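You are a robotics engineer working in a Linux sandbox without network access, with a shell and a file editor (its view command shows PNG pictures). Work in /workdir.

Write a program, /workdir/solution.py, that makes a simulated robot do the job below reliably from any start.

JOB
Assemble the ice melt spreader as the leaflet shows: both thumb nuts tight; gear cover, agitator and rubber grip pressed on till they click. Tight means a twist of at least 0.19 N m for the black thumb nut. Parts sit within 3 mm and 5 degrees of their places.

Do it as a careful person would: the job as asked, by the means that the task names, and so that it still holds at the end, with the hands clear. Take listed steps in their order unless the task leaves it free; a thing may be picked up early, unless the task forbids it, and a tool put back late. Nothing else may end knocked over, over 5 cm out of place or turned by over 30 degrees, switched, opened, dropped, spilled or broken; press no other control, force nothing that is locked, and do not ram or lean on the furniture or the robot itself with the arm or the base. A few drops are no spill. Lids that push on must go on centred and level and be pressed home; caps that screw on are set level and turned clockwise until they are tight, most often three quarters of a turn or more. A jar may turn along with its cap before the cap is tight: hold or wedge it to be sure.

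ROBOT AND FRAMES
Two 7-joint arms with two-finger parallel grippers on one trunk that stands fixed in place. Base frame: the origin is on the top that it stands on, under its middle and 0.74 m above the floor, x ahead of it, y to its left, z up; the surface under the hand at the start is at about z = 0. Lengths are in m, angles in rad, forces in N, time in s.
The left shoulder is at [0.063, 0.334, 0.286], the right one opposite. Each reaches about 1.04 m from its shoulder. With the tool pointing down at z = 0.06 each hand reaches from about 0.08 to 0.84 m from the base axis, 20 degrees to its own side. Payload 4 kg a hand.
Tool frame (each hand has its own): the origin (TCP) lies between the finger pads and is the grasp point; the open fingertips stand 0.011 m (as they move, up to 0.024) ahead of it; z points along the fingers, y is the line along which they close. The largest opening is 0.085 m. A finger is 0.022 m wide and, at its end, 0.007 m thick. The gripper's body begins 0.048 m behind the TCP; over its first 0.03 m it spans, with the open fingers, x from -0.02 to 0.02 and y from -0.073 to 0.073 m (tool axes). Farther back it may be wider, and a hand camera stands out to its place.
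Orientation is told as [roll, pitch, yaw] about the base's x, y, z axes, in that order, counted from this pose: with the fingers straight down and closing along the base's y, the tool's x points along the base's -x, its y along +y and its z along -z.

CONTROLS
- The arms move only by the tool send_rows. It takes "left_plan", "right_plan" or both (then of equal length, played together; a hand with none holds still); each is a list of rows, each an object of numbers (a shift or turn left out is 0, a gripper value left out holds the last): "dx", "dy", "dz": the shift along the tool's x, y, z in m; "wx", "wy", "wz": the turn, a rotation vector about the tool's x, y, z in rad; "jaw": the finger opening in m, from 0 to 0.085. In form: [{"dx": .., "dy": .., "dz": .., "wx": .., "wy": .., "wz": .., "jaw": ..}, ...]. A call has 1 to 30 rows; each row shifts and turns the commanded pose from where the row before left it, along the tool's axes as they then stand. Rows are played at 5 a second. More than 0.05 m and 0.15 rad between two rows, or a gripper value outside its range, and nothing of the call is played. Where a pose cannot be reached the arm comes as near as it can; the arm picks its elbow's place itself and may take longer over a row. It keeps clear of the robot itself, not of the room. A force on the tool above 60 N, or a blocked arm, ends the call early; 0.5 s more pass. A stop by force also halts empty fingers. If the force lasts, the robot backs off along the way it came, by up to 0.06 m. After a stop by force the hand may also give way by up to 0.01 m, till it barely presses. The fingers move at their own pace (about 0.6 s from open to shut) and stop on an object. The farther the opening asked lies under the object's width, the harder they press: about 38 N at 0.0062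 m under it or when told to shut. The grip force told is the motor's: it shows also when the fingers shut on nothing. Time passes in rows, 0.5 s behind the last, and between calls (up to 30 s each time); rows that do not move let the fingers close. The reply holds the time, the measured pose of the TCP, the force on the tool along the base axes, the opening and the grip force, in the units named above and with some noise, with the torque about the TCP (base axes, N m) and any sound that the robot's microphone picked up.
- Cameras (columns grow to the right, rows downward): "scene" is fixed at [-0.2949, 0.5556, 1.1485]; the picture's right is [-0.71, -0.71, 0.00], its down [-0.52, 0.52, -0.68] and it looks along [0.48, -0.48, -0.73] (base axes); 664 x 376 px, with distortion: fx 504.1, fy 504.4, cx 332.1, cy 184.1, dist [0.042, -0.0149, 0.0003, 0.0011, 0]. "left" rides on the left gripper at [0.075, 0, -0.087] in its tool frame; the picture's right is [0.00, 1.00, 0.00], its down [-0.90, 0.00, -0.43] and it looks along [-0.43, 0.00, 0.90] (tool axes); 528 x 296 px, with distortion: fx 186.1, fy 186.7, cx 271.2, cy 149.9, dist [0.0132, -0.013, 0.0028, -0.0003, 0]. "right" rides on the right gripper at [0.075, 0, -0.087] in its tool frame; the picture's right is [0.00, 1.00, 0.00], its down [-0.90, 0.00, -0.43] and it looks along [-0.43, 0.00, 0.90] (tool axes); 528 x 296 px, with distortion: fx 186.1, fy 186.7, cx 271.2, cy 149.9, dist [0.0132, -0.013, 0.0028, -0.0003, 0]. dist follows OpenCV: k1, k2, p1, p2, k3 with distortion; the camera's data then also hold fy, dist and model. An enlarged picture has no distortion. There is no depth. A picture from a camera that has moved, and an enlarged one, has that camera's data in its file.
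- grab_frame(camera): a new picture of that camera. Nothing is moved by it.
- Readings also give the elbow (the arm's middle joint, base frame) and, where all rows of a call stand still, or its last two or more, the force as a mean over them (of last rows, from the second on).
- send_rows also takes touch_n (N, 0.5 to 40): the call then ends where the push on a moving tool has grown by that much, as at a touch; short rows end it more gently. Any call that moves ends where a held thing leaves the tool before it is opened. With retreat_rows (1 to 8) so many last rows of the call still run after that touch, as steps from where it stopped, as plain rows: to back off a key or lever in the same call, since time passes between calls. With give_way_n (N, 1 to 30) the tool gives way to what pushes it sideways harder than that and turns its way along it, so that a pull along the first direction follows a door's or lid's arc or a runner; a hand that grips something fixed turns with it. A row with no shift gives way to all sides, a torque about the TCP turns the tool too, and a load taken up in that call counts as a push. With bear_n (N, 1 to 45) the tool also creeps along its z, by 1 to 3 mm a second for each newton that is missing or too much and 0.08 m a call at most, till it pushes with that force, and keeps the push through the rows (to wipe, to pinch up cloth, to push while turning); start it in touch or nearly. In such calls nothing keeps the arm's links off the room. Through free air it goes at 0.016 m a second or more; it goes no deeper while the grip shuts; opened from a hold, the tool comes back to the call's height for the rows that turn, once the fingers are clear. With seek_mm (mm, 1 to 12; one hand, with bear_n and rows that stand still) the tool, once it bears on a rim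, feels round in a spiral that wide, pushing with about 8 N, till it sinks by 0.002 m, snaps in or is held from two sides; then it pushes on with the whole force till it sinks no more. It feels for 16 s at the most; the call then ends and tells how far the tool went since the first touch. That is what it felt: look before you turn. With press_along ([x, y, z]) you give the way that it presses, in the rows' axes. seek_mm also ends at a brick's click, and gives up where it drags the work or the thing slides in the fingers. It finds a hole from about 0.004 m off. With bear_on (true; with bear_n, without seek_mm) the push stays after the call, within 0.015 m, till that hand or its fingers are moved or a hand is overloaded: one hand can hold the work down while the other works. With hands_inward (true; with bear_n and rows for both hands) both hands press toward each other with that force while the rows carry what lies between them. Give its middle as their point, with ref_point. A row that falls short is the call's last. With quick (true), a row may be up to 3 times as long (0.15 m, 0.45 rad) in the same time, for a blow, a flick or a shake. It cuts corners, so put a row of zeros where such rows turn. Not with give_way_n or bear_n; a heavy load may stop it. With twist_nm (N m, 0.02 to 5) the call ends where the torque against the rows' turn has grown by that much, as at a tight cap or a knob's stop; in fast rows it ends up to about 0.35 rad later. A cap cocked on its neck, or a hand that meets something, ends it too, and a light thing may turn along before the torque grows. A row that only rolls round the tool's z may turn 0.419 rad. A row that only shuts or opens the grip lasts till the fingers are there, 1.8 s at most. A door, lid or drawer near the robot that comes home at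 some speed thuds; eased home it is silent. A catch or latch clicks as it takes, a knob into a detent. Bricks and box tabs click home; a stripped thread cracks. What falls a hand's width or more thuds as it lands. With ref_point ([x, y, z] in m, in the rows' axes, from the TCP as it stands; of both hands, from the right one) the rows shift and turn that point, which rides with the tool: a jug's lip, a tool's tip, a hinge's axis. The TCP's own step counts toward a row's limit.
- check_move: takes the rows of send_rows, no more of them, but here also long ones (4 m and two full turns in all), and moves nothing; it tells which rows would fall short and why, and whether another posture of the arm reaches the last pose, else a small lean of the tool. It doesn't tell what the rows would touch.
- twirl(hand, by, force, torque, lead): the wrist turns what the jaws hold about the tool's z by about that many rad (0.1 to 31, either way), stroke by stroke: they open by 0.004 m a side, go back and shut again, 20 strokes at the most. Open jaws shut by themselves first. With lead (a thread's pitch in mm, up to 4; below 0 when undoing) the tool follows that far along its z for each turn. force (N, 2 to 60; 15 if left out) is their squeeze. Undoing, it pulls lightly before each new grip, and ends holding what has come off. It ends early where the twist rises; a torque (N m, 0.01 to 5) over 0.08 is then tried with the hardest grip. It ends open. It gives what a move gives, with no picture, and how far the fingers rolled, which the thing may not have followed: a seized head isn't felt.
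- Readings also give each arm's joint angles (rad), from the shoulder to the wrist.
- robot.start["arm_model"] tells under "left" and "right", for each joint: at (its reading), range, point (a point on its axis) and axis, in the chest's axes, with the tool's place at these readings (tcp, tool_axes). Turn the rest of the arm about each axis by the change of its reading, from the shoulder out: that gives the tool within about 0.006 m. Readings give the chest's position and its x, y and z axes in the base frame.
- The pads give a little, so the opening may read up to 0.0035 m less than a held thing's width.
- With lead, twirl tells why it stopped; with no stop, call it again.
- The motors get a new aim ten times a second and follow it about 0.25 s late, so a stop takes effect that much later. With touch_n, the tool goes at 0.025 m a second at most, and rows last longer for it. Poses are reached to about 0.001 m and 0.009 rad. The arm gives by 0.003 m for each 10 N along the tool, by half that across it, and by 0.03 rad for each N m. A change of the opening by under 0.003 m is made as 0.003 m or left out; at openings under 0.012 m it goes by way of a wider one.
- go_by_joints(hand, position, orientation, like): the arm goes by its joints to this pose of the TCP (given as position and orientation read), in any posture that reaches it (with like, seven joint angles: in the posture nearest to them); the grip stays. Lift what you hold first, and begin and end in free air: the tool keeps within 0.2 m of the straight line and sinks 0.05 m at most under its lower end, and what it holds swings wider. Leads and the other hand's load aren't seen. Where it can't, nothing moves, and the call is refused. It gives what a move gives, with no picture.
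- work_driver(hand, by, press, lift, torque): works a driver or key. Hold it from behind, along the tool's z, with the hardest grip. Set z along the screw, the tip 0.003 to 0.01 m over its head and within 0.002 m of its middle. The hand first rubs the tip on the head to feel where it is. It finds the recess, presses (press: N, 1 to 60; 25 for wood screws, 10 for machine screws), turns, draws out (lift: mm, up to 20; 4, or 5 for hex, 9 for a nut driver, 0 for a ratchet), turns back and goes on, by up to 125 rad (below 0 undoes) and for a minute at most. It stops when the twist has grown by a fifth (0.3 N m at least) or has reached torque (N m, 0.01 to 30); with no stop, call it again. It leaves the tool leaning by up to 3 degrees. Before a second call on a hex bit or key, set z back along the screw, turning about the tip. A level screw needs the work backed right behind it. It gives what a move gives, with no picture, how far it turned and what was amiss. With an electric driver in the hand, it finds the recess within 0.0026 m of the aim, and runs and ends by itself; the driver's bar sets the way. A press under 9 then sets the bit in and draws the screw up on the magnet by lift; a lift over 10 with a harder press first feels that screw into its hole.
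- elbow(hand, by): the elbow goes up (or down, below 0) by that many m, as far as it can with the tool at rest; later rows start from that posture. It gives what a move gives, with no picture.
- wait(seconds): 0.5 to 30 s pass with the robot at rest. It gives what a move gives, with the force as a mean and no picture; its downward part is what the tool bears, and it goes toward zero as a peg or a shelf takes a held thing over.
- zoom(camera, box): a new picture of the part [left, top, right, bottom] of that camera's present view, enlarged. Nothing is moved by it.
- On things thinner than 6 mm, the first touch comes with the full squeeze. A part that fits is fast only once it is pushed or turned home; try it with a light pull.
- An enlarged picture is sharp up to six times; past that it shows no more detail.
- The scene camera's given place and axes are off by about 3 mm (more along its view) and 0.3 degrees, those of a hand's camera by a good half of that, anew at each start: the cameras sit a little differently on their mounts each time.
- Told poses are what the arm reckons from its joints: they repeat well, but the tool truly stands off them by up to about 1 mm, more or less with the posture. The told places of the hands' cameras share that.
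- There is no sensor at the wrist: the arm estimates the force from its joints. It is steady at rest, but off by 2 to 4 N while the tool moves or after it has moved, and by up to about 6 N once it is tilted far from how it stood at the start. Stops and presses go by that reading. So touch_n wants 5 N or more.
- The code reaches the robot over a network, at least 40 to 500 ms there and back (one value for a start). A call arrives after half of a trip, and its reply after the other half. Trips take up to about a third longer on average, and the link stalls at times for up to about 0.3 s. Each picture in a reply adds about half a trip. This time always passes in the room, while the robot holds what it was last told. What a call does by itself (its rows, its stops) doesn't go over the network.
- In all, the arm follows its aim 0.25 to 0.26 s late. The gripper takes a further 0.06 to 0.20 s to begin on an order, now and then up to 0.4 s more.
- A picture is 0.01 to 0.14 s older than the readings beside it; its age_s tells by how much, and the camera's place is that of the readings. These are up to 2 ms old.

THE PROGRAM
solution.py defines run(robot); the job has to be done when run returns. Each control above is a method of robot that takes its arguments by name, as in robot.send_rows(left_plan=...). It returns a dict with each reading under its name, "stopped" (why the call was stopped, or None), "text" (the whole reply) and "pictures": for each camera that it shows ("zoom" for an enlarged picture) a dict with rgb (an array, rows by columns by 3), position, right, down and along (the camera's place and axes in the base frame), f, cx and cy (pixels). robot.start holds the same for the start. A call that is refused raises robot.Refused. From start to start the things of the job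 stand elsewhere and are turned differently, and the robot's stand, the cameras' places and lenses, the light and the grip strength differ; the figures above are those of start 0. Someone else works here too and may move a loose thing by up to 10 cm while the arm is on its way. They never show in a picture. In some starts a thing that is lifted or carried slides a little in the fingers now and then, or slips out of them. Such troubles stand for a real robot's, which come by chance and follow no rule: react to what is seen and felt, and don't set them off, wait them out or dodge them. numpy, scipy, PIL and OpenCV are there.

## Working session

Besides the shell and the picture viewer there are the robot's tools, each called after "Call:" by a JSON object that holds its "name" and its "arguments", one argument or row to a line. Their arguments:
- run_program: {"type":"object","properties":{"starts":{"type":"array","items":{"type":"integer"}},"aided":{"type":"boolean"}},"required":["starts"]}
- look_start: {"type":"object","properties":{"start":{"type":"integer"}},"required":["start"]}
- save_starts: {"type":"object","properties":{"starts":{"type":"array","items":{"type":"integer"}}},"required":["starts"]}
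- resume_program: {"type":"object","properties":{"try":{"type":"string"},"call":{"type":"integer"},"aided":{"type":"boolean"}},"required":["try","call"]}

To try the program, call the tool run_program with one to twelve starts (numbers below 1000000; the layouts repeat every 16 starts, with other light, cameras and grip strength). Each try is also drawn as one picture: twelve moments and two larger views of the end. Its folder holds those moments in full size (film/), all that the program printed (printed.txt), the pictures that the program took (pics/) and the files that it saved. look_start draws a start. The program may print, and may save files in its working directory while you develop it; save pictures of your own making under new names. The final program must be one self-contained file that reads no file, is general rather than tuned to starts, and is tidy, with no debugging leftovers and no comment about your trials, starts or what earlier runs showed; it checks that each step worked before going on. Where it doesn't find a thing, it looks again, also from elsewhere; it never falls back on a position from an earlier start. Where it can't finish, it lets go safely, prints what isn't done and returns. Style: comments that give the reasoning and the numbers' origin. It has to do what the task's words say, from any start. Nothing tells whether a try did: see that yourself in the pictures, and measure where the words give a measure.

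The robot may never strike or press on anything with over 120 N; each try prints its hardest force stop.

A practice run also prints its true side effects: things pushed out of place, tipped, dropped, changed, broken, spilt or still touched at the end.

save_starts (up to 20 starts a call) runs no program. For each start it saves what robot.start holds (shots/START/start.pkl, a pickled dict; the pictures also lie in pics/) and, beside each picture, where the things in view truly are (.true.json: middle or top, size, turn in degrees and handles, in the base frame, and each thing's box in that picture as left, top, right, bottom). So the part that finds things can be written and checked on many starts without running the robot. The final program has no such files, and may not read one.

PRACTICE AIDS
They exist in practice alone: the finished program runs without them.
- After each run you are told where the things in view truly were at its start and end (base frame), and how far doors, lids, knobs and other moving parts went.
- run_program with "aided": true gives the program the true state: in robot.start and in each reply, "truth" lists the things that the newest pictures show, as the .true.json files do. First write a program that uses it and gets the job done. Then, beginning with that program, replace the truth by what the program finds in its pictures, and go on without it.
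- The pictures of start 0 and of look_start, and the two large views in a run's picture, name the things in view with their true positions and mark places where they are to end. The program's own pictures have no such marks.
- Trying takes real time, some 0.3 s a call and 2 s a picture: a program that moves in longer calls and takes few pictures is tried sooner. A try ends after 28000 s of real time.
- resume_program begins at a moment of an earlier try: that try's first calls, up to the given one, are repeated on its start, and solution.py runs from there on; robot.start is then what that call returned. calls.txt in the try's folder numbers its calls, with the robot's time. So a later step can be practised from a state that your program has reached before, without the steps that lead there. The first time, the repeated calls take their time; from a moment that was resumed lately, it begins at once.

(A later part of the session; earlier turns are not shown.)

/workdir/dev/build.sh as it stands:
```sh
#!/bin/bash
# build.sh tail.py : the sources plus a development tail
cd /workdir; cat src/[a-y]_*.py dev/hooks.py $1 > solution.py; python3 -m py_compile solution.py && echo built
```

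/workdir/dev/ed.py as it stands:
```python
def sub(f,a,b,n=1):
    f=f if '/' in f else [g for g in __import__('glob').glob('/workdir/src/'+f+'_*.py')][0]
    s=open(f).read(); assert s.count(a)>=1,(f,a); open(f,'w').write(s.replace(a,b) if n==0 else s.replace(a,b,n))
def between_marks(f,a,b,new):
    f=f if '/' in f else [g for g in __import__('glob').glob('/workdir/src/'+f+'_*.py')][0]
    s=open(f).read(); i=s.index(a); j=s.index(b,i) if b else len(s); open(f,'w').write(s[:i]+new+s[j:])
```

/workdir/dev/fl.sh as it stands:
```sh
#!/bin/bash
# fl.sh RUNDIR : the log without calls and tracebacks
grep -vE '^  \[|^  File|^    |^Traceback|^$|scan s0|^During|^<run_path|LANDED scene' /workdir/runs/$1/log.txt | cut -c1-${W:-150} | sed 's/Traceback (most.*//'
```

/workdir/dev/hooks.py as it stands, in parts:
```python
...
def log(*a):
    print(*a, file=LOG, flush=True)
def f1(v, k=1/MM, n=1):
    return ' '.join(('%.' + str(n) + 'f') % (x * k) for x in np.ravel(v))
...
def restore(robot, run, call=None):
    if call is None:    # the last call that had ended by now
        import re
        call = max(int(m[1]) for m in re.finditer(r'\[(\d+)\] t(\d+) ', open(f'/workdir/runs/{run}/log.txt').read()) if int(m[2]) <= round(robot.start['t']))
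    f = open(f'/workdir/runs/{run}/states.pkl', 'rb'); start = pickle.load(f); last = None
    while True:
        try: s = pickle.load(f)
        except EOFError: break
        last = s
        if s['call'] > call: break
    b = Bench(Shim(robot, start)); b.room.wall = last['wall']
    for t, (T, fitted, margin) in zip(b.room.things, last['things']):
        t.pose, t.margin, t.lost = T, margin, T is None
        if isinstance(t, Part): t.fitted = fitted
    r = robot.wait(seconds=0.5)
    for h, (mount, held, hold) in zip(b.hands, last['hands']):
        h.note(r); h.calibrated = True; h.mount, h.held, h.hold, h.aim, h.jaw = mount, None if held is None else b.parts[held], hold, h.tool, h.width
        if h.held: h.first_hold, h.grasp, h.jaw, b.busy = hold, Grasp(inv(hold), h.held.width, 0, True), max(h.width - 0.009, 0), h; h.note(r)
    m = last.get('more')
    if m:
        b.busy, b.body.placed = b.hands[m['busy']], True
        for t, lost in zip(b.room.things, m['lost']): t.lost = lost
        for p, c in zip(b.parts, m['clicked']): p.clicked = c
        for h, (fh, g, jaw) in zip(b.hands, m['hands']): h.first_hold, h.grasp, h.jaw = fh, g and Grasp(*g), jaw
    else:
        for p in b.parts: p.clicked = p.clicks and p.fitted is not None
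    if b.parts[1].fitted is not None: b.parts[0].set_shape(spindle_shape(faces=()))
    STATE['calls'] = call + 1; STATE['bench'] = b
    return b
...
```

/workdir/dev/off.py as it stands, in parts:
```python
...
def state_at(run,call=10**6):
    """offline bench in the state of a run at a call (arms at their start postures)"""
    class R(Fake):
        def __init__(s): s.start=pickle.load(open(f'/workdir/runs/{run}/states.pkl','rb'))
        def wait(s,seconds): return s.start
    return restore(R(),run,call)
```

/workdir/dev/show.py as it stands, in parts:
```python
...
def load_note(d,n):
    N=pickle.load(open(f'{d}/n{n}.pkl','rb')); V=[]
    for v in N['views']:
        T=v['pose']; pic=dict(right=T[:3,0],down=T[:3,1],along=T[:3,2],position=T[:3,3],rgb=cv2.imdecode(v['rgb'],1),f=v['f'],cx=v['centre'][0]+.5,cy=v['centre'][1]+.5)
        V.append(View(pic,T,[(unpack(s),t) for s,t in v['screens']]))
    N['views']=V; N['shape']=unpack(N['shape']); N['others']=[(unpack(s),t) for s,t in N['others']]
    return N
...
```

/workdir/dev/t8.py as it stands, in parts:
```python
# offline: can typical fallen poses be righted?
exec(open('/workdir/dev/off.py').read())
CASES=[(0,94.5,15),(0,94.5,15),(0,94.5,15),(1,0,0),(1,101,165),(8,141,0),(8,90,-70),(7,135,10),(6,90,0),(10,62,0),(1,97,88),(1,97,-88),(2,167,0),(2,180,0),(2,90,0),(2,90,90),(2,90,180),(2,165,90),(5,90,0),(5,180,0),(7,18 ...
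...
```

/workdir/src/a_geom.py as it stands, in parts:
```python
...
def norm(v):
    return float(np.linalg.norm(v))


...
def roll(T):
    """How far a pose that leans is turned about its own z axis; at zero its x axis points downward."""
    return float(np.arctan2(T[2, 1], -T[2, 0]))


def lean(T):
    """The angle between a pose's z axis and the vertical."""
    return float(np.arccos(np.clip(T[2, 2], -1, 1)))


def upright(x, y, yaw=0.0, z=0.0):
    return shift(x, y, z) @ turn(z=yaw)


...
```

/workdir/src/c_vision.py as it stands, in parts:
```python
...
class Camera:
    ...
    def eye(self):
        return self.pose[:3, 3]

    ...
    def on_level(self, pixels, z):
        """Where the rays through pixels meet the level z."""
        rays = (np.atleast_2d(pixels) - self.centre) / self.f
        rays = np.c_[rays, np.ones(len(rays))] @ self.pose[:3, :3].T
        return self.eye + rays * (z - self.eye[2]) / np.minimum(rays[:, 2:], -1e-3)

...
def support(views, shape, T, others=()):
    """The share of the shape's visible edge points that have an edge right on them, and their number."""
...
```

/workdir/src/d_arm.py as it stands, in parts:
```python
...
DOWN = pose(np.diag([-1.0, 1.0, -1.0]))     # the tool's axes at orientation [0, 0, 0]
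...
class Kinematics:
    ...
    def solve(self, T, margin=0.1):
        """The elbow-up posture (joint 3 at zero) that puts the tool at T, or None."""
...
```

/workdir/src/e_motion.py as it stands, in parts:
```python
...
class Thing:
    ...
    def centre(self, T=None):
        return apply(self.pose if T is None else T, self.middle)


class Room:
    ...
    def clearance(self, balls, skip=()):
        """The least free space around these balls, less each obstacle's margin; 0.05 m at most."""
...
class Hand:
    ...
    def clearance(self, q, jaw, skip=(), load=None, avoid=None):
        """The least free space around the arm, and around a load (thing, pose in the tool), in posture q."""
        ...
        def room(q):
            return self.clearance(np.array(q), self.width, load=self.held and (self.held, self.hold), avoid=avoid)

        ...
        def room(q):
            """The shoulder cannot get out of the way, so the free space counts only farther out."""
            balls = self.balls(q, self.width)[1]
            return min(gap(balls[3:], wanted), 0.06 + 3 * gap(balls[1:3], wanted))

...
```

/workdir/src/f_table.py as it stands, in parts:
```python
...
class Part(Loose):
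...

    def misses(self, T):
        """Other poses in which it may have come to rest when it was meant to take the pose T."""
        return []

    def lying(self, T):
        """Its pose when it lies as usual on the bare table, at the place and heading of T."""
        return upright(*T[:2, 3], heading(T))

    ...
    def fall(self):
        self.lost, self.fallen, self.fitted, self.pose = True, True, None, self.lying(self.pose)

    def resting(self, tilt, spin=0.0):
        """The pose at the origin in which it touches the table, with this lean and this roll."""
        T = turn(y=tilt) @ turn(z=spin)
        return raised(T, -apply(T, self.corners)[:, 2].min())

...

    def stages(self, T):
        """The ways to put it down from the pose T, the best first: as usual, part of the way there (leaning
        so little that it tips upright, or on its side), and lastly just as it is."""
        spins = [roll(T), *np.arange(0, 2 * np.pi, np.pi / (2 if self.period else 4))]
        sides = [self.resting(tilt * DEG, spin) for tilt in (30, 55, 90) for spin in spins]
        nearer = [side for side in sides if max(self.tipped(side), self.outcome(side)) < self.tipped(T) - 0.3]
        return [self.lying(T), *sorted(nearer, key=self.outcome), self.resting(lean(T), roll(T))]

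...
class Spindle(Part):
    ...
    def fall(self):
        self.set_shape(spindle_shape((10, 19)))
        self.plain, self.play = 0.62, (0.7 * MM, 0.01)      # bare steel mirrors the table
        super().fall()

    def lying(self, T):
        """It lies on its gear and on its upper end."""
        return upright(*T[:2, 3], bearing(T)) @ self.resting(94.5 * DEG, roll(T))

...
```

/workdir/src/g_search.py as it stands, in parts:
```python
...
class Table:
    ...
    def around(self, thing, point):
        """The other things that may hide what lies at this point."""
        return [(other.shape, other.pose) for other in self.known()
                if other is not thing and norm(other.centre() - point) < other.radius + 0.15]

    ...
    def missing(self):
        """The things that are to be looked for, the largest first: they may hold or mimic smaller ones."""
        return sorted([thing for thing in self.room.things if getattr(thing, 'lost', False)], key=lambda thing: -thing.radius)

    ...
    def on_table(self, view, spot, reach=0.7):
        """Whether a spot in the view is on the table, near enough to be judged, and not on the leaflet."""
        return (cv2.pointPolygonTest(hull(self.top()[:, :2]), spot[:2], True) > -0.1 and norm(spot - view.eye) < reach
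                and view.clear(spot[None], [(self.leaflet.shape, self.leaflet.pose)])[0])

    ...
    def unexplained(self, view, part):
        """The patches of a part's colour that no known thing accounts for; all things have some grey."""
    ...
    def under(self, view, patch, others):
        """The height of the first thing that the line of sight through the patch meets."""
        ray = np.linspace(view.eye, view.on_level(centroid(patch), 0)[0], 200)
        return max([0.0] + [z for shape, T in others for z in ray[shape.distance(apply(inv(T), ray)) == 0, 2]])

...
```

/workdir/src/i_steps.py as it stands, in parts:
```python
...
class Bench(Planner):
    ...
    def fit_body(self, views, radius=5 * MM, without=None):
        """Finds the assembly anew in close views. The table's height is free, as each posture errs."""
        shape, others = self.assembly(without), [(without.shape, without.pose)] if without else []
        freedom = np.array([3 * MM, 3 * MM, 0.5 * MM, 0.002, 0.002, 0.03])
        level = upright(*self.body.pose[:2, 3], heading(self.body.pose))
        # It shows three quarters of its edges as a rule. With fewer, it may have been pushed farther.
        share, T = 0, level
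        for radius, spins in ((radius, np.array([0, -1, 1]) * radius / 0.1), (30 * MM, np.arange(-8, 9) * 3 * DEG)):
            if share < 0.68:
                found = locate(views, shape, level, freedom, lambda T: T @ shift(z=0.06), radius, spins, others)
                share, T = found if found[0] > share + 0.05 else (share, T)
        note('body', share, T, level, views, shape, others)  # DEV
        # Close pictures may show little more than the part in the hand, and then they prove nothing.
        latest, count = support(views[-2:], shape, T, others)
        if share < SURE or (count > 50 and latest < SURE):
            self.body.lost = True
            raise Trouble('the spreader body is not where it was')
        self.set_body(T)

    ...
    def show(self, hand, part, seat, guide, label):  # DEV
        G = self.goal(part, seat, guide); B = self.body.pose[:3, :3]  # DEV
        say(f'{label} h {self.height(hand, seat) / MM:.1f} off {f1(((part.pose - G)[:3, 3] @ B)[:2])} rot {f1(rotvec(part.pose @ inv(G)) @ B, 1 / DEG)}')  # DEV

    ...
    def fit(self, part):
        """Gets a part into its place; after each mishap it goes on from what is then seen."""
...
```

```bash
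cd /workdir && cat src/g_search.py
```

```text
# ---------------------------------------------------------------- finding things on the table

# Colours as log(red / green), log(blue / green) and log(green), each less the table's own value, which
# takes out a camera's cast and gain. Black, grey and white count as one, since shading mixes them up.
COLOURS = {'table': [(0, 0, 0.1), (0, 0, -0.5)], 'wood': [(0.13, -0.09, -0.25)], 'blue': [(-0.42, 0.6, -0.9)],
           'yellow': [(0.17, -0.75, -0.1)], 'orange': [(0.52, -0.26, -0.3)], 'red': [(0.8, 0, -0.9)],
           'plain': [(-0.02, 0.08, -1.2), (-0.05, 0.16, -0.5), (-0.03, 0.14, 0.1)]}

ANY_WAY = (4 * MM,) * 3 + (0.12,) * 3       # the freedom of a fit to a part that has fallen


def colour_masks(view, table):
    """For each colour the pixels that have it. table holds points that mostly show the bare top."""
    logs = np.log(view.rgb.astype(np.float32) + 8)
    tint = logs[..., [0, 2, 1]] - logs[..., [1, 1, 1]] * (1, 1, 0)
    x, y = np.round(view.project(table[view.clear(table)])).astype(int).T
    tint -= np.median(tint[y, x], axis=0) if len(x) else 0
    distances = [np.min([np.linalg.norm((tint - sample) * (1, 1, 0.2), axis=2) for sample in samples], axis=0)
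                 for samples in COLOURS.values()]
    nearest = np.argmin(distances, axis=0)
    masks = {name: np.uint8(nearest == i) for i, name in enumerate(COLOURS)}
    # Where blue blends into the table's beige, the pixels look grey.
    masks['plain'][cv2.dilate(masks['blue'], np.ones((5, 5))) > 0] = 0
    # The sieve's ribs are too thin to show a colour, but they are darker than the gaps between them.
    masks['mesh'] = np.uint8(cv2.morphologyEx(logs[..., 1], cv2.MORPH_BLACKHAT, np.ones((9, 9))) > 0.3)
    return masks


def hull(pixels):
    return cv2.convexHull(np.float32(pixels))


def centroid(outline):
    moments = cv2.moments(outline)
    return np.array([moments['m10'], moments['m01']]) / max(moments['m00'], 1e-6)


def patches(mask):
    """The convex outlines of a mask's patches; small gaps are closed, as those between a sieve's ribs."""
    count, labels, stats, _ = cv2.connectedComponentsWithStats(cv2.morphologyEx(mask, cv2.MORPH_CLOSE, np.ones((3, 3))))
    corners = np.array([(0.5, 0), (-0.5, 0), (0, 0.5), (0, -0.5)])[:, None]
    return [hull(np.vstack(np.argwhere(labels == i)[:, ::-1] + corners)) for i in range(1, count) if stats[i, 4] > 12]


def placings(view, patch, thing, rests):
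    """Poses in which the thing's mark would cover this patch, with the shares of overlap, the best first."""
    found, area, mark = [], cv2.contourArea(patch), thing.mark()
    for rest in rests:
        for angle in thing.spins(rest):
            T = turn(z=angle) @ rest
            middle = apply(T, mark).mean(0)
            spot = view.on_level(centroid(patch), middle[2])[0]
            T = shift(*spot - middle) @ T
            outline = hull(view.project(apply(T, mark)))
            if not (thing.fallen or 0.25 < area / cv2.contourArea(outline) < 4):
                break
            T = shift(*spot - view.on_level(centroid(outline), middle[2])[0]) @ T
            outline = outline + np.float32(centroid(patch) - centroid(outline))
            common = cv2.intersectConvexConvex(outline, patch)[0]
            found.append((common / (area + cv2.contourArea(outline) - common), T))
    return sorted(found, key=FIRST, reverse=True)


class Table:
    """The two hands, and the things that they have found."""

    def __init__(self, robot):
        self.robot, self.room = robot, Room()
        self.hands = [Hand(robot, name, self.room) for name in ('left', 'right')]
        self.hands[0].other, self.hands[1].other = self.hands[::-1]
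        self.body, self.parts = Body('spreader body', body_shape(), 'blue', 360), part_list()
        self.holder, self.rest = Loose('spindle holder', holder_shape(), 'wood', 90), Loose('crank rest', rest_shape(), 'wood', 360)
        self.leaflet, self.trunk = Thing('spreader leaflet', leaflet_shape(), 20 * MM), Thing('trunk', trunk_shape(), 10 * MM)
        self.trunk.pose = np.eye(4)
        self.room.things += [self.body, *self.parts, self.holder, self.rest, self.leaflet, self.trunk]

    def mounted(self):
        return [part for part in self.parts if part.fitted is not None]

    def assembly(self, without=None):
        return Group([(self.body.shape, np.eye(4))] + [(p.shape, p.fitted) for p in self.mounted() if p is not without])

    def set_body(self, T):
        self.body.pose = T
        for part in self.mounted():
            part.pose = T @ part.fitted

    def known(self):
        astray = self.mounted() if self.body.lost else []
        return [thing for thing in self.room.things
                if thing.pose is not None and not getattr(thing, 'lost', False) and thing not in astray]

    def around(self, thing, point):
        """The other things that may hide what lies at this point."""
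        return [(other.shape, other.pose) for other in self.known()
                if other is not thing and norm(other.centre() - point) < other.radius + 0.15]

    def top(self, grow=0.0):
        """Points on the table's top, which is 1.3 m wide and 0.86 m deep, before and beside the leaflet."""
        points = [(x, y, 0) for x in np.arange(-0.68 - grow, 0.05 + grow, 0.03) for y in np.arange(-0.6 - grow, 0.61 + grow, 0.03)]
        return apply(self.leaflet.pose, [p for p in points if p[0] < -0.1 or abs(p[1]) > 0.23])

    def find_leaflet(self):
        """The leaflet is the one tall thing on the table and stands at its far edge, before the wall."""
        shape = self.leaflet.shape
        face = np.array([(-95 + 143 * s, y, 3 + 261 * s) for s in np.linspace(0.05, 0.95, 12) for y in range(-195, 196, 26)]) * MM
        guesses = [turn(z=angle * DEG) @ shift(x, y) for angle in range(-72, 73, 4)
                   for x in np.arange(0.3, 0.9, 0.125) for y in np.arange(-0.5, 0.51, 0.125)]
        for attempt in range(3):
            views = [hand.look() for hand in self.hands] + [View(self.hands[0].call('grab_frame', camera='scene')['pictures']['scene'])]
            found = []
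            for _, T in sweep(views, shape, guesses, grid(0.09, 0.015), 0.015, keep=15):
                spins = [spun(T, angle * DEG, T[:3, 3]) for angle in range(-2, 3)]
                score, T = sweep(views, shape, spins, grid(0.016, 0.004), 0.004)[0]
                # Planks and table edges also make long lines, but only print has edges in all directions.
                busy = [0.0]
                for view in views:
                    x, y = np.round(view.project(apply(T, face)[view.clear(apply(T, face))])).astype(int).T
                    busy += list(view.slopes(0.015 / view.pixel(T[:3, 3]))[:, y, x].min(0))
                found.append((score * min(1, np.percentile(busy, 30) / 0.035), T))
            score, T = max(found, key=FIRST)
            say(f'leaflet {score:.2f}', against(self.leaflet, T))  # DEV
            if score > 0.36 - 0.03 * attempt:
                self.leaflet.pose, self.room.wall = T, T @ shift(0.12)
                return
            # Up and toward its own shoulder a hand meets nothing, and it sees more of the table.
            for hand in self.hands:
                hand.move(shift(*0.06 * (unit((hand.arm.shoulder - hand.tool[:3, 3]) * (1, 1, 0)) + UP)) @ hand.aim)
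        raise Trouble('the leaflet is not to be seen')

    def missing(self):
        """The things that are to be looked for, the largest first: they may hold or mimic smaller ones."""
        return sorted([thing for thing in self.room.things if getattr(thing, 'lost', False)], key=lambda thing: -thing.radius)

    def right_way_round(self, thing, shape, views, T, others):
        """Of the pose T and its look-alike, the one that the pictures so far have favoured in sum."""
        twin = thing.twin(T)
        if twin is not None:
            twin = locate(views, shape, twin, thing.freedom(), thing.fit_frame, 4 * MM, (0.0,), others)[1]
            thing.lead += support(views, shape, T, others)[0] - support(views, shape, twin, others)[0]
            say(f'  flip lead {thing.lead:.2f}', against(thing, T))  # DEV
        T, thing.lead = twin if thing.lead < 0 else T, abs(thing.lead)
        return T

    def confirm(self, hand, thing, guesses):
        """Tries the guesses on an enlarged picture, and takes the thing as found if one of them fits."""
        shape = self.assembly() if thing is self.body else thing.shape
        others = self.around(thing, thing.centre(guesses[0]))
        if hand.camera(hand.tool, hand.width).clear(apply(guesses[0], thing.outline), others).mean() < 0.5:
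            return
        views = [hand.look(np.vstack([apply(T, shape.outline()) for T in guesses]), 10 * MM)]
        found = sweep(views, shape, guesses, grid(12 * MM, 2 * MM), 2 * MM, others, 5)
        share, T = best_fit(views, shape, [T for _, T in found], thing.freedom(), thing.fit_frame, others, 4 * MM)
        # The fit may have caught on edges next to the right ones, so its surroundings are tried too.
        if 0.4 < share < 0.85:
            spins = np.arange(-6, 7) * 1.5 * MM / thing.radius
            share, T = locate(views, shape, T, thing.freedom(), thing.fit_frame, 9 * MM, spins, others)
        note('find ' + thing.name, share, T, T, views, shape, others)  # DEV
        (say if share > 0.55 else log)(f'  {thing.name.split()[-1]} {share:.2f}', against(thing, T))  # DEV
        if share > thing.plain:
            thing.lost, thing.fallen, thing.lead = False, False, 0.0
            thing.pose = self.right_way_round(thing, shape, views, T, others)
            if thing is self.body:
                self.set_body(thing.pose)

    def on_table(self, view, spot, reach=0.7):
        """Whether a spot in the view is on the table, near enough to be judged, and not on the leaflet."""
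        return (cv2.pointPolygonTest(hull(self.top()[:, :2]), spot[:2], True) > -0.1 and norm(spot - view.eye) < reach
                and view.clear(spot[None], [(self.leaflet.shape, self.leaflet.pose)])[0])

    def scan(self, hand):
        """Looks for the missing things where the hand's camera shows patches of their colours."""
        hand.calibrate()
        view = hand.look()
        note('scan', 0, np.eye(4), np.eye(4), [view], Shape(), [])  # DEV
        seen = {colour: patches(mask) for colour, mask in colour_masks(view, self.top()).items() if colour != 'table'}
        if self.body.lost and self.mounted():
            # The parts on it hide its colour, so it is looked for by its edges, around where it stood.
            spins = [spun(self.body.pose, angle, self.body.centre()) for angle in np.arange(60) * 6 * DEG]
            self.confirm(hand, self.body, [T for _, T in sweep([view], self.assembly(), spins, grid(0.12, 6 * MM), 6 * MM)])
        for thing in [thing for thing in self.missing() if not thing.fallen]:
            taken = [hull(view.project(apply(other.pose, other.outline))) for other in self.known()
                     if (other is not self.rest or thing.colour != 'red') and view.clear(other.centre()[None])[0]]
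            free = [patch for patch in seen[thing.colour]
                    if all(cv2.pointPolygonTest(outline, centroid(patch), False) < 0 for outline in taken)]
            options = []
            for found in filter(None, (placings(view, patch, thing, thing.rests()) for patch in free)):
                # A small mark tells nothing of the heading, so all poses that do fairly well are kept.
                least = max(0.4, (found[0][0] - 0.12) * (thing.mark() is thing.outline))
                if found[0][0] > least and self.on_table(view, apply(found[0][1], thing.mark()).mean(0)):
                    options.append((found[0][0], [T for overlap, T in found if overlap > least]))
            for _, guesses in sorted(options, key=FIRST, reverse=True)[:3]:
                if thing.lost:
                    self.confirm(hand, thing, guesses)
        # The spindle's steel mirrors the table, so it is looked for in its holder.
        if self.parts[0].lost and not self.holder.lost and view.clear(self.holder.centre()[None])[0]:
            self.confirm(hand, self.parts[0], [self.holder.pose @ upright(0, 0, angle * DEG, 5 * MM) for angle in range(0, 30, 5)])
        for part in [thing for thing in self.missing() if thing.fallen][:1]:
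            self.scan_for_fallen(view, part)

    # -- parts that may lie any way up

    def unexplained(self, view, part):
        """The patches of a part's colour that no known thing accounts for; all things have some grey."""
        mask = colour_masks(view, self.top())[part.colour]
        alike = [(other.shape, other.pose) for other in self.known()
                 if part.colour in ('plain', 'mesh') or getattr(other, 'colour', part.colour) == part.colour]
        for solid in (apply(T, solid) for shape, T in alike + view.screens[:1] for solid in shape.solids()):
            if apply(inv(view.pose), solid)[:, 2].min() > 5 * MM:
                outline = np.int32(hull(view.project(solid)))
                cv2.fillConvexPoly(mask, outline, 0)
                cv2.polylines(mask, [outline], True, 0, 1 + int(5 * MM * view.f / view.eye[2]))
        return patches(mask)

    def under(self, view, patch, others):
        """The height of the first thing that the line of sight through the patch meets."""
        ray = np.linspace(view.eye, view.on_level(centroid(patch), 0)[0], 200)
        return max([0.0] + [z for shape, T in others for z in ray[shape.distance(apply(inv(T), ray)) == 0, 2]])

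    def look_around(self, part, rim, border):
        """Close pictures, from two sides, of a fallen part whose patch has this rim."""
        spot, options, views = rim.mean(0), [], []
        points = np.vstack([rim, spot + grid(border, border / 2)])
        for hand, yaw, height in itertools.product(self.hands, np.arange(8) * np.pi / 4, (0.05, 0.11, 0.17)):
            T = upright(*spot[:2], yaw, spot[2] + 2 * part.radius + height) @ DOWN
            q, camera = hand.arm.solve(T, 0.2), hand.camera(T, hand.width)
            if q is not None and hand.clearance(q, hand.width, avoid=hand.other.shoulder) > 0.02:
                options.append((height + 1 - camera.clear(points, self.around(part, spot)).mean(), hand, T, q, camera.eye))

        def cost(option):
            plain, hand, _, q, eye = option
            alike = sum(max(0.7 - norm(unit(eye - spot) - unit(view.eye - spot)), 0) for view in views)
            return plain + alike + 0.03 * norm(q - hand.q)

        for _ in range(min(4, len(options))):
            options.sort(key=cost)
            _, hand, T, _, _ = options.pop(0)
            with contextlib.suppress(Trouble):
                if len(views) < 2:
                    hand.travel(T)
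                    hand.calibrate()
                    views.append(hand.look(rim, border))
        return views

    def fit_fallen(self, part, views, spot):
        """The pose, any way up, that fits the part best to the patch at this spot, if there is a patch."""
        others, guesses, whole = self.around(part, spot), [], part.mark() is part.outline
        for view in views:
            pixel = view.project(spot)
            for patch in sorted(self.unexplained(view, part), key=lambda patch: cv2.pointPolygonTest(patch, pixel, True))[-1:]:
                levels = {0.0, self.under(view, patch, others)}
                guesses.append(placings(view, patch, part, [raised(rest, z) for rest in part.tumbles() for z in levels]))
        if not guesses:
            return None
        guesses = max(guesses, key=lambda found: found[0][0])
        # The less of it shows its colour, the farther off may a guess be.
        shifts = grid(8 * MM + whole * part.radius * (1 - guesses[0][0]), 2.5 * MM)
        fits = [T for _, T in sweep(views, part.shape, [T for _, T in guesses[:600 if whole else None]], shifts, 2.5 * MM, others, 20)]
        # A fit may catch on a highlight beside the right edge, so each is also tried tipped a little.
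        tips, shifts = grid(8 * DEG, 4 * DEG, np.eye(3)), grid(4.5 * MM, 1.5 * MM, np.eye(3))
        for keep in (8, 3, 1):
            for T in list(fits):
                near = sweep(views, part.shape, [nudge(T, (0, 0, 0, *tip), part.fit_frame(T)) for tip in tips], shifts, 1.5 * MM, others, 2)
                fits += [refine(views, part.shape, T, ANY_WAY, part.fit_frame(T), others, 4 * MM) for _, T in near]
            fits = sorted(fits, key=lambda T: evidence(views, part.shape, T, others), reverse=True)[:keep]
        return fits[0]

    def grounded(self, part, T, others):
        """The fitted pose, set on the table unless another thing props the part. A fit errs by up to 7 mm in
        height; one that floats or sinks farther, or lies within another thing, is no pose at all."""
        low, bulk = apply(T, part.corners)[:, 2].min(), apply(T, part.bulk)
        gaps = np.min([bulk[:, 2] + 1] + [shape.distance(apply(inv(place), bulk)) for shape, place in others], axis=0)
        error = min(low, 0) if gaps.min() < 4 * MM else low
        return raised(T, -error) if abs(error) < 7 * MM and np.mean(gaps == 0) < 0.15 else None

    def scan_for_fallen(self, view, part):
        """Tries the patches near where the part fell. Chance has many poses to choose from, so a fit has to
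        hold in two pictures."""
        spots = []
        for patch in self.unexplained(view, part):
            rim = view.on_level(patch[:, 0], 0.015 + self.under(view, patch, self.around(part, part.centre())))
            size = cdist(rim, rim).max()
            if 12 * MM < size < 3.5 * part.radius and self.on_table(view, rim.mean(0), 1.5 * view.eye[2]):
                spots.append((norm(rim.mean(0) - part.centre()), rim, max(2 * part.radius - size, 0) + 15 * MM))
        for _, rim, border in sorted(spots, key=FIRST)[:3]:
            views, others = self.look_around(part, rim, border), self.around(part, rim.mean(0))
            T = self.fit_fallen(part, views, rim.mean(0))
            if T is None:
                continue
            # The camera's place errs by up to a millimetre from posture to posture.
            shares = [best_fit([close], part.shape, [T], (MM, MM, MM, 0, 0, 0), part.fit_frame, others)[0] for close in views]
            note('fallen ' + part.name, min(shares), T, shift(*rim.mean(0)), views, part.shape, others)  # DEV
            say(f'  shares {f1(shares, 1, 2)} lean {lean(T) / DEG:.0f} roll {roll(T) / DEG:.0f} low {apply(T, part.corners)[:, 2].min() / MM:.1f} at {f1(part.centre(T), n=0)}')  # DEV
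            T = self.grounded(part, T if part.period else T @ turn(z=-roll(T)), others)
            if T is not None and min(shares) > part.plain - 0.12:
                usual = shift(*(part.centre(T) - part.centre(part.lying(T))) * (1, 1, 0)) @ part.lying(T)
                part.fallen = part.tipped(T) > 8 * DEG or norm(part.centre(usual) - part.centre(T)) > 3 * MM
                part.pose = T if part.fallen else refine(views, part.shape, usual, part.freedom(), part.fit_frame(usual), others)
                part.lost, part.lead = False, 0.0
                return

    # -- searching

    def covered(self, hand, T, points):
        """Which points the hand's camera would see well, with the tool at T."""
        camera = hand.camera(T, hand.width, hand.load())
        near = np.linalg.norm((points - camera.eye)[:, :2], axis=1) < 0.8 * camera.eye[2]
        return near & camera.inside(camera.project(points), 25) & camera.clear(points)

    def search(self, wanted, near):
        """Looks from place to place till the wanted things are found, first around the point near."""
        points = self.top()
        interest = 1 / (1 + (np.linalg.norm(points - near, axis=1) / (0.15 if len(wanted) < 3 else 0.6)) ** 2)
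        for hand in self.hands:
            seen = self.covered(hand, hand.tool, points)
            if interest[seen].sum() > 0.1 * interest.sum() and hand.tool[2, 3] > 0.2 and any(thing.lost for thing in wanted):
                self.scan(hand)
                interest[seen] *= 0.25
        places = []
        for hand, spot, yaw in itertools.product(self.hands, grid(0.6, 0.12) + (0.39, 0, 0.3), np.arange(4) * np.pi / 2):
            T = shift(*spot) @ turn(z=yaw) @ DOWN
            q = hand.arm.solve(T, 0.3) if any(thing.lost for thing in wanted) else None
            if q is not None and hand.clearance(q, hand.width, load=hand.held and (hand.held, hand.hold)) > 0.04:
                places.append((hand, T, q, self.covered(hand, T, points)))
        for _ in range(10):
            if not places or not any(thing.lost for thing in wanted):
                break
            # A hand that holds a part is left at rest if the other one can do as well.
            worth = [interest[seen].sum() / (4 + norm(q - hand.q) + strain(hand, q) + 6 * bool(hand.held)) for hand, _, q, seen in places]
            hand, T, _, seen = places.pop(int(np.argmax(worth)))
            try:
                hand.travel(T)
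            except Trouble:
                continue
            log('lookout', hand.name, f1(T[:3, 3], n=0), f'{heading(T @ DOWN) / DEG:.0f}')  # DEV
            self.scan(hand)
            interest[seen] *= 0.25

    def find(self, things):
        """Makes sure that these things are found. If one stays missing, it may have been knocked over, or
        another may have been taken for it."""
        for thing, doubt in itertools.product(things, (False, True)):
            if thing.lost:
                near = apply(self.leaflet.pose, (-0.35, 0, 0)) if thing.pose is None else thing.centre()
                for other in self.parts if doubt else []:
                    other.lost |= other.fitted is None and all(hand.held is not other for hand in self.hands)
                if doubt and thing in self.parts and thing.pose is not None:
                    thing.fall()
                # The spindle is found by its holder, and the crank's rest may have been moved along with it.
                self.holder.lost |= thing is self.parts[0]
                self.rest.lost |= thing is self.parts[1]
                self.search([thing], near * (1, 1, 0))
            if thing.lost and doubt:
                raise Trouble(f'the {thing.name} is not to be found')
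```

View /tmp/a.png

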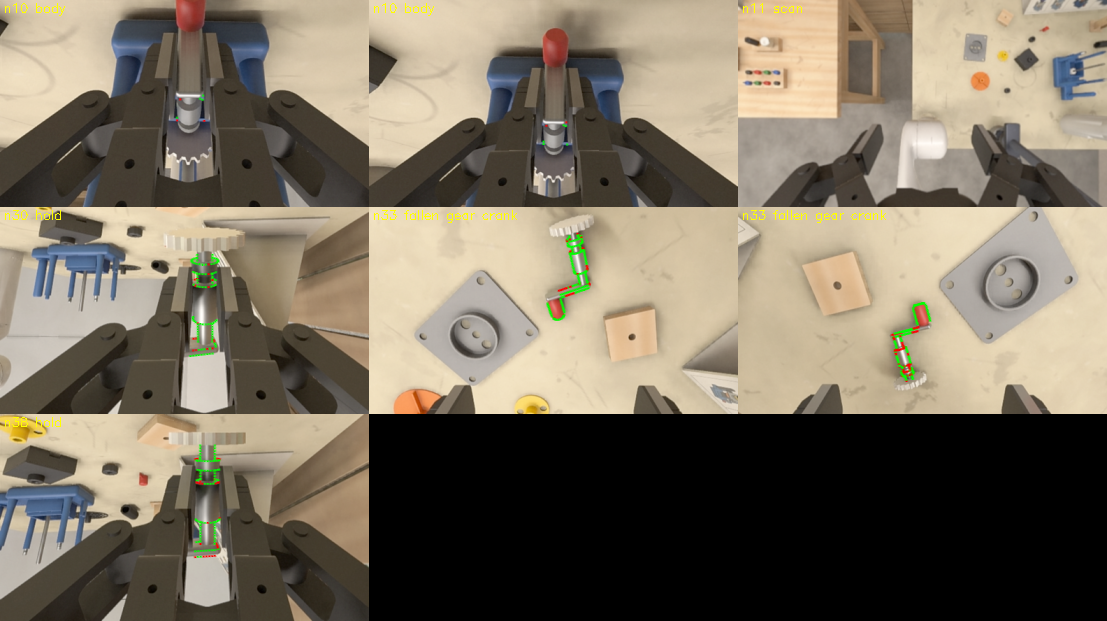

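```bash
cd /workdir && grep -n 'scan s0\|lookout\|fallen\|shares' runs/078_start333/log.txt | sed -n '1,200p' | awk -F: '{ $1=""; print}' | awk '/n4[6-9]/{p=1} p' | head -24 | cut -c1-110; grep -c 'fallen gear' runs/078_start333/log.txt
```

```text
 n47 scan s0.00 d 0.0 0.0 0.0 r 0.0 0.0 0.0
 lookout left 390 120 300 90
 n49 scan s0.00 d 0.0 0.0 0.0 r 0.0 0.0 0.0
 lookout left 510 120 300 90
 n50 scan s0.00 d 0.0 0.0 0.0 r 0.0 0.0 0.0
 lookout left 390 0 300 90
 n51 scan s0.00 d 0.0 0.0 0.0 r 0.0 0.0 0.0
 lookout right 510 -240 300 180
 n52 scan s0.00 d 0.0 0.0 0.0 r 0.0 0.0 0.0
 lookout right 150 0 300 180
 n53 scan s0.00 d 0.0 0.0 0.0 r 0.0 0.0 0.0
 lookout right 510 0 300 180
 n54 scan s0.00 d 0.0 0.0 0.0 r 0.0 0.0 0.0
 lookout right 390 -600 300 90
 n55 scan s0.00 d 0.0 0.0 0.0 r 0.0 0.0 0.0
 lookout right 390 -600 300 0
 n56 scan s0.00 d 0.0 0.0 0.0 r 0.0 0.0 0.0
 lookout left 390 240 300 90
 n57 scan s0.00 d 0.0 0.0 0.0 r 0.0 0.0 0.0
 lookout right 150 -480 300 0
 n58 scan s0.00 d 0.0 0.0 0.0 r 0.0 0.0 0.0
 n59 scan s0.00 d 0.0 0.0 0.0 r 0.0 0.0 0.0
 lookout left 390 0 300 90
 n66 scan s0.00 d 0.0 0.0 0.0 r 0.0 0.0 0.0
11
```

```bash
cd /workdir && RAW=1 python3 dev/show.py runs/078_start333 2 1.0 47 50 2>&1 | tail -3; cat > /tmp/t.py <<'EOF'
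exec(open('/workdir/dev/show.py').read().split("if __name__")[0])
N=load_note('/workdir/runs/078_start333','10'); print(support(N['views'],N['shape'],N['T'],N['others']))
import re
cs=[]
for d in sorted(glob.glob('/workdir/runs/074_start32[4-8]')):
    for m in re.finditer(r'n(\d+) body s',open(d+'/log.txt').read()):
        N=load_note(d,m[1]); cs.append(support(N['views'],N['shape'],N['T'],N['others']))
print(sorted((c,round(s,2)) for s,c in cs)[:12])
EOF
python3 /tmp/t.py
```

```text
(np.float64(0.6428571428571429), 14)
[(217, np.float64(0.89)), (237, np.float64(0.81)), (316, np.float64(0.84)), (323, np.float64(0.83)), (351, np.float64(0.83)), (356, np.float64(0.86)), (398, np.float64(0.77)), (424, np.float64(0.82)), (435, np.float64(0.81)), (440, np.float64(0.81)), (518, np.float64(0.82)), (525, np.float64(0.92))]
```

View /tmp/a.png

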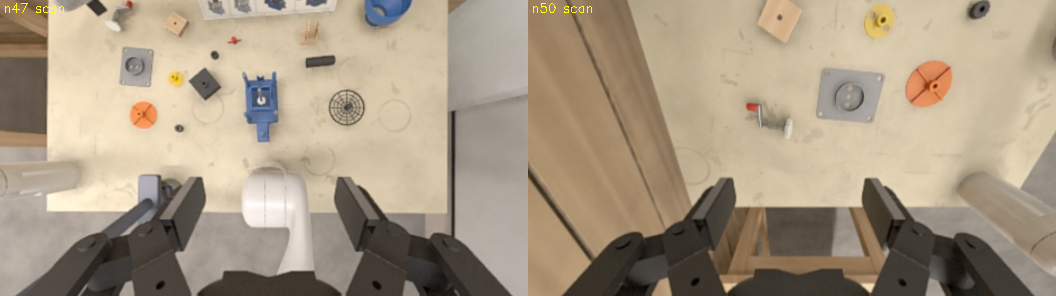

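```bash
cd /workdir && grep -B3 '^n50 scan' runs/078_start333/log.txt | cut -c1-100; cat > /tmp/t.py <<'EOF'
exec(open('/workdir/dev/show.py').read().split("if __name__")[0])
LN=load_note
N=LN('/workdir/runs/078_start333','50'); view=N['views'][0]
exec(open('/workdir/dev/off.py').read())
import re
L=open('/workdir/runs/078_start333/log.txt').read(); call=int(re.findall(r'\[(\d+)\]',L[:L.index('n50 scan')])[-1])
b=state_at('078_start333',call); p=b.parts[1]; p.fallen=True
print([t.name for t in b.missing()], f1(p.centre()), p.radius)
for patch in b.unexplained(view,p):
    rim = view.on_level(patch[:, 0], 0.015 + b.under(view, patch, b.around(p, p.centre())))
    spot=rim.mean(0); print(f1(spot), cdist(rim,rim).max(), b.on_table(view,spot,1.5*view.eye[2]))
    if norm(spot-p.centre())<.2:
      for hand, yaw, height in itertools.product(b.hands[:1], np.arange(4) * np.pi / 2, (0.05, 0.11, 0.17)):
        T = upright(*spot[:2], yaw, spot[2] + 2 * p.radius + height) @ DOWN
        q=hand.arm.solve(T,.2); print(height, q is not None and f1(hand.clearance(q, hand.width, avoid=hand.other.shoulder)),end='; ')
EOF
python3 /tmp/t.py
```

```text
n49 scan s0.00 d 0.0 0.0 0.0 r 0.0 0.0 0.0
  [335] t646 l go_by_joints  p 510.6 120.4 299.4 F -2 -1 1 Tz 0.14 w 85.2  
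lookout left 510 120 300 90
n50 scan s0.00 d 0.0 0.0 0.0 r 0.0 0.0 0.0
['gear crank'] 574.0 141.8 23.2 0.0592299732620255
604.6 126.8 15.0 0.023526377577948333 True
0.05 -0.3; 0.11 -34.0; 0.17 -34.0; 0.05 -0.3; 0.11 -34.1; 0.17 -34.1; 0.05 -0.4; 0.11 -34.2; 0.17 -34.2; 0.05 -0.3; 0.11 -34.1; 0.17 -34.1; 
```

```bash
cd /workdir && cat > /tmp/e.py <<'EOF'
exec(open('/workdir/dev/ed.py').read())
sub('g','''        for hand, yaw, height in itertools.product(self.hands, np.arange(8) * np.pi / 4, (0.05, 0.11, 0.17)):
            T = upright(*spot[:2], yaw, spot[2] + 2 * part.radius + height) @ DOWN
''','''        # Under the shelf the hand has to keep back from the spot.
        for hand, yaw, height, back in itertools.product(self.hands, np.arange(8) * np.pi / 4, (0.05, 0.11, 0.17), (0, 0.06, 0.12)):
            T = upright(*(spot - back * self.room.wall[:3, 0])[:2], yaw, spot[2] + 2 * part.radius + height) @ DOWN
''')
sub('g','''options.append((height + 1 - camera''','''options.append((height + 2 * back + 1 - camera''')
sub('f','''    def misses(self, T):
        """It may lie''','''    def stages(self, T):
        """Let go part of the way there, it rolls over onto its side."""
        return [self.lying(T), self.resting(lean(T), roll(T))]

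    def misses(self, T):
        """It may lie''')
sub('i','''        # It shows three quarters of its edges as a rule.''','''        # Close pictures may show little more than the part in the hand, and then they prove nothing.
        if support(views, shape, level, others)[1] < 50:
            return
        # It shows three quarters of its edges as a rule.''')
sub('i','''        # Close pictures may show little more than the part in the hand, and then they prove nothing.
        latest, count''','''        latest, count''')
EOF
python3 /tmp/e.py; sed -n '/def fit_body/,/def look_at_body/p' src/i_steps.py; cat > dev/tail12.py <<'EOF'

def run(robot):
    b = restore(robot, '078_start333', 326)
    crank = b.parts[1]; crank.fall()
    b.fit(crank); b.fit(b.parts[2])
EOF
dev/build.sh dev/tail12.py; grep -B4 -A3 '^n47 scan' runs/078_start333/log.txt | cut -c1-100; sed -n '318,330p' runs/078_start333/calls.txt
```

```text
    def fit_body(self, views, radius=5 * MM, without=None):
        """Finds the assembly anew in close views. The table's height is free, as each posture errs."""
        shape, others = self.assembly(without), [(without.shape, without.pose)] if without else []
        freedom = np.array([3 * MM, 3 * MM, 0.5 * MM, 0.002, 0.002, 0.03])
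        level = upright(*self.body.pose[:2, 3], heading(self.body.pose))
        # Close pictures may show little more than the part in the hand, and then they prove nothing.
        if support(views, shape, level, others)[1] < 50:
            return
        # It shows three quarters of its edges as a rule. With fewer, it may have been pushed farther.
        share, T = 0, level
        for radius, spins in ((radius, np.array([0, -1, 1]) * radius / 0.1), (30 * MM, np.arange(-8, 9) * 3 * DEG)):
            if share < 0.68:
                found = locate(views, shape, level, freedom, lambda T: T @ shift(z=0.06), radius, spins, others)
                share, T = found if found[0] > share + 0.05 else (share, T)
        note('body', share, T, level, views, shape, others)  # DEV
        latest, count = support(views[-2:], shape, T, others)
        if share < SURE or (count > 50 and latest < SURE):
            self.body.lost = True
            raise Trouble('the spreader body is not where it was')
        self.set_body(T)

    def look_at_body(self, hand, point):
built
  [326] t634 l send_rows  p 533.7 113.5 139.4 F -3 0 -1 Tz -0.27 w 37.9  
  [327] t635 l send_rows  p 534.0 113.4 179.2 F -3 -0 -1 Tz -0.18 w 37.9  
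  [328] t637 l send_rows  p 533.8 113.3 219.1 F -3 0 -2 Tz -0.08 w 37.9  
  [329] t638 l send_rows  p 533.8 113.0 218.9 F -3 0 -2 Tz -0.08 w 85.2  
n47 scan s0.00 d 0.0 0.0 0.0 r 0.0 0.0 0.0
n48 find crank rest s0.88 d 0.0 0.0 0.0 r 0.0 0.0 0.0
  rest 0.88 509 -447 27 yaw -90
  [332] t643 l go_by_joints  p 390.1 120.1 300.2 F 0 1 -1 Tz 0.03 w 85.2  
318 619.9 s go_by_joints
319 620.9 s wait
320 621.0 s zoom
321 625.4 s send_rows
322 628.4 s send_rows
323 629.7 s send_rows
324 631.1 s send_rows
325 632.2 s wait
326 633.5 s send_rows
327 635.3 s send_rows
328 636.9 s send_rows
329 638.4 s send_rows
330 638.5 s grab_frame
```

```bash
cd /workdir && sed -i 's/326)/329)/' dev/tail12.py && dev/build.sh dev/tail12.py
```

```text
built
```

Call:
{"name": "resume_program", "arguments": {
  "try": "078_start333",
  "call": 329
}}

```text
start 333: the program ran to its end; ended at 3430 s after 882 calls; force stops 0; side effects: none; picture: runs/079_start333/film.png
truly, at the start (base frame, m): spreader body middle [0.265, -0.3, 0.061], turned 3.0 degrees; gear spindle middle [0.543, -0.023, 0.064], turned -121.0 degrees; gear crank middle [0.189, -0.394, 0.025], turned 179.0 degrees; spinner disc middle [0.254, 0.085, 0.011], turned 139.0 degrees; hopper deck middle [0.409, 0.108, 0.009], turned 175.0 degrees; flow disc middle [0.371, -0.019, 0.01], turned -125.0 degrees; hopper middle [0.576, -0.663, 0.04], turned -145.0 degrees; lump sieve middle [0.28, -0.572, 0.012], turned -119.0 degrees; gear cover middle [0.35, -0.119, 0.018], turned 40.0 degrees; black thumb nut middle [0.21, -0.035, 0.008], turned -33.0 degrees; black thumb nut middle [0.444, -0.147, 0.008], turned 119.0 degrees; agitator middle [0.492, -0.208, 0.009], turned 102.0 degrees; rubber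 grip middle [0.423, -0.482, 0.015], turned -84.0 degrees; crank rest middle [0.51, -0.447, 0.027], turned -90.0 degrees; spindle holder middle [0.543, -0.023, 0.008], turned -121.0 degrees; spreader leaflet middle [0.671, -0.313, 0.133], turned -86.0 degrees
truly, at the end (base frame, m): spreader body middle [0.265, -0.298, 0.061], turned 3.0 degrees; gear spindle middle [0.291, -0.297, 0.084], turned -149.0 degrees; gear crank middle [0.352, -0.294, 0.038], turned 2.0 degrees; spinner disc middle [0.254, 0.085, 0.011], turned 139.0 degrees; hopper deck middle [0.409, 0.108, 0.009], turned 175.0 degrees; flow disc middle [0.371, -0.019, 0.01], turned -125.0 degrees; hopper middle [0.576, -0.663, 0.04], turned -145.0 degrees; lump sieve middle [0.28, -0.572, 0.012], turned -119.0 degrees; gear cover middle [0.298, -0.296, 0.068], turned 2.0 degrees; black thumb nut middle [0.21, -0.035, 0.008], turned -33.0 degrees; black thumb nut middle [0.444, -0.147, 0.008], turned 119.0 degrees; agitator middle [0.492, -0.208, 0.009], turned 102.0 degrees; rubber grip middle [0.423, -0.482, 0.015], turned -84.0 degrees; crank rest middle [0.51, -0.447, 0.027], turned -90.0 degrees; spreader leaflet middle [0.671, -0.313, 0.133], turned -86.0 degrees; spindle holder middle [0.543, -0.023, 0.008], turned -121.0 degrees
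Mishap: the gear crank is not to be found.
Mishap: the gear crank is not to be found.
Mishap: the gear crank is not to be found.
Mishap: the gear crank is not to be found.
Mishap: the gear crank is not between the fingers.
Mishap: the gear cover is not where it was.
```

```bash
cd /workdir && W=130 dev/fl.sh 079_start333 | grep -v '^n[0-9]* \(body\|spindle\|gear\)' | head -50
```

```text
n2 find crank rest s0.85 d 0.0 0.0 0.0 r 0.0 0.0 0.0
  rest 0.85 509 -447 26 yaw -90
lookout left 390 120 300 90
lookout left 510 120 300 90
lookout left 390 0 300 90
lookout right 510 -240 300 180
n7 fallen gear crank s0.71 d -74.0 -34.9 2.2 r 79.6 68.6 73.3
  shares 0.71 0.71 lean 95 roll 99 low -2.8 at 346 -318 15
lookout left 150 0 300 180
lookout right 390 -600 300 -90
lookout left 510 240 300 -90
lookout right 270 -360 300 -90
n12 fallen gear crank s0.74 d -90.4 27.5 -10.2 r -85.9 56.1 -79.1
  shares 0.74 0.78 lean 92 roll -109 low -14.8 at 344 -274 8
lookout left 510 120 300 -90
lookout right 150 120 300 180
n16 find gear cover s0.23 d 0.0 0.0 0.0 r 0.0 0.0 0.0
  cover 0.23 414 121 17 yaw 85
n17 find crank rest s0.29 d 0.0 0.0 0.0 r 0.0 0.0 0.0
  rest 0.29 236 87 27 yaw -29
n18 find spinner disc s0.94 d 0.0 0.0 0.0 r 0.0 0.0 0.0
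  disc 0.94 252 85 12 yaw 49
n19 fallen gear crank s0.33 d -2.3 1.7 79.8 r 65.3 135.3 -13.6
  shares 0.59 0.33 lean 149 roll 7 low -4.5 at 495 -209 51
lookout right 510 0 300 0
n21 find hopper deck s0.97 d 0.0 0.0 0.0 r 0.0 0.0 0.0
  deck 0.97 408 109 8 yaw 175
n22 find gear cover s0.93 d 0.0 0.0 0.0 r 0.0 0.0 0.0
  cover 0.93 350 -118 20 yaw 40
  flip lead 0.18 350 -118 20 yaw 40
n23 find crank rest s0.88 d 0.0 0.0 0.0 r 0.0 0.0 0.0
  rest 0.88 511 -448 26 yaw -90
n24 find rubber grip s0.28 d 0.0 0.0 0.0 r 0.0 0.0 0.0
  grip 0.28 427 -465 14 yaw 99
n25 find flow disc s0.98 d 0.0 0.0 0.0 r 0.0 0.0 0.0
  disc 0.98 371 -18 10 yaw 55
n26 find agitator s0.87 d 0.0 0.0 0.0 r 0.0 0.0 0.0
  agitator 0.87 492 -208 9 yaw 102
n27 find black thumb nut s0.79 d 0.0 0.0 0.0 r 0.0 0.0 0.0
  nut 0.79 444 -146 8 yaw -0
n28 find black thumb nut s0.32 d 0.0 0.0 0.0 r 0.0 0.0 0.0
  nut 0.32 416 -455 7 yaw -0
n29 fallen gear crank s0.75 d -77.3 33.1 -6.8 r -61.9 67.2 -67.4
  shares 0.75 0.75 lean 85 roll -85 low -11.4 at 347 -270 11
lookout right 390 -240 300 180
n31 find lump sieve s0.91 d 0.0 0.0 0.0 r 0.0 0.0 0.0
  sieve 0.91 280 -572 12 yaw 1
n32 find rubber grip s0.81 d 0.0 0.0 0.0 r 0.0 0.0 0.0
  grip 0.81 422 -481 15 yaw -85
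  flip lead 0.02 422 -481 15 yaw -85
```

```bash
cd /workdir && RAW=1 python3 dev/show.py runs/079_start333 3 0.8 1 4 7 2>&1 | tail -3; W=130 dev/fl.sh 079_start333 | grep -v '^n[0-9]* \(body\|spindle\|find\)\|^  [a-z]* 0\.\|lookout\|flip' | tail -42
```

```text
n200 fallen gear crank s0.79 d -81.0 29.7 0.6 r -93.9 60.7 -76.8
n202 fallen gear crank s0.76 d -76.5 33.4 8.5 r -90.0 67.6 -70.6
n204 fallen gear crank s0.79 d -74.9 -5.1 49.2 r -1.9 99.8 2.0
== gear crank: carried by right, tilts 27 3 w 14 cost 0.9 to 522 96 lean 100 -> 69
n205 gear crank s0.90 d -0.0 0.3 -0.6 r 0.0 -0.2 -0.1
n206 gear crank s0.90 d -0.1 -0.1 -0.2 r 0.0 -0.1 0.1
n207 gear crank s0.89 d -0.2 0.0 -0.2 r 0.2 -0.2 -0.1
width 21.6 of 14.5
MISHAP the gear crank is not between the fingers 
n209 check s0.90 d 2.4 0.1 11.2 r -0.1 10.5 -0.2
== gear crank: right, tilt 30 cost 2.7
n210 gear crank s0.84 d 1.2 0.1 1.8 r 0.6 -1.0 -0.2
n211 gear crank s0.87 d 0.1 0.0 -0.0 r 0.2 -0.1 -0.1
n212 gear crank s0.79 d 0.1 -0.1 -0.2 r -0.5 -0.4 0.4
width 13.9 of 14.5
n213 gripped s0.89 d 0.3 0.0 -0.1 r 0.3 0.1 -0.3
n214 hold SLID s0.74 d 7.4 0.0 22.9 r 0.3 8.6 -0.0
  12 free h 2.4 off -0.5 -0.3 rot -0.1 0.1 -0.1
n217 hold s0.82 d 0.6 -0.2 -0.4 r 0.5 0.3 0.1
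  seen h 2.5 off 0.4 -0.0 rot 0.3 -0.3 -0.4
seat h 0.1 off 0.1 -0.0 rot 0.3 0.0 -0.4
n219 check s0.88 d 0.3 -0.0 0.6 r 0.6 0.7 -0.5
checked 0.3 -0.0 0.6 rot 0.6 0.7 -0.5
== gear cover: right, tilt 20 cost 1.6
n220 gear cover s0.85 d -0.7 -0.2 -0.8 r 0.2 -0.2 -0.2
n221 gear cover s0.46 d -0.0 -0.0 -0.2 r 0.1 -0.1 -0.0
MISHAP the gear cover is not where it was 
== gear cover: right, tilt 20 cost 2.0
n225 gear cover s0.85 d 0.7 0.2 0.8 r 0.2 -0.2 -0.0
n226 gear cover s0.86 d 0.1 -0.1 0.0 r -0.0 -0.0 0.1
n227 gear cover s0.83 d -0.1 -0.1 -0.1 r -0.1 0.1 -0.0
width 68.4 of 68.0
n228 gripped s0.78 d -0.1 0.0 0.0 r -0.5 -0.0 0.1
n229 hold s0.81 d -0.2 0.1 -0.0 r -0.2 -0.4 -0.1
  68 free h 63.6 off 0.6 -0.5 rot -0.2 -0.0 -0.0
n235 hold s0.91 d -0.0 0.2 0.1 r 0.0 -0.0 -0.3
  seen h 14.8 off 1.1 -0.6 rot 0.2 -0.4 0.3
  hooked h 1.0 off -0.0 0.5 rot -0.4 -0.0 -0.0
seat h 1.0 off 0.0 0.5 rot -0.4 -0.0 -0.0
pressed 20 True h 0.0 off 0.9 1.4 rot -0.4 -0.0 0.2
n237 check s0.96 d 0.2 0.0 0.7 r -0.0 -0.7 -0.4
checked 0.2 0.0 0.7 rot -0.0 -0.7 -0.4
```

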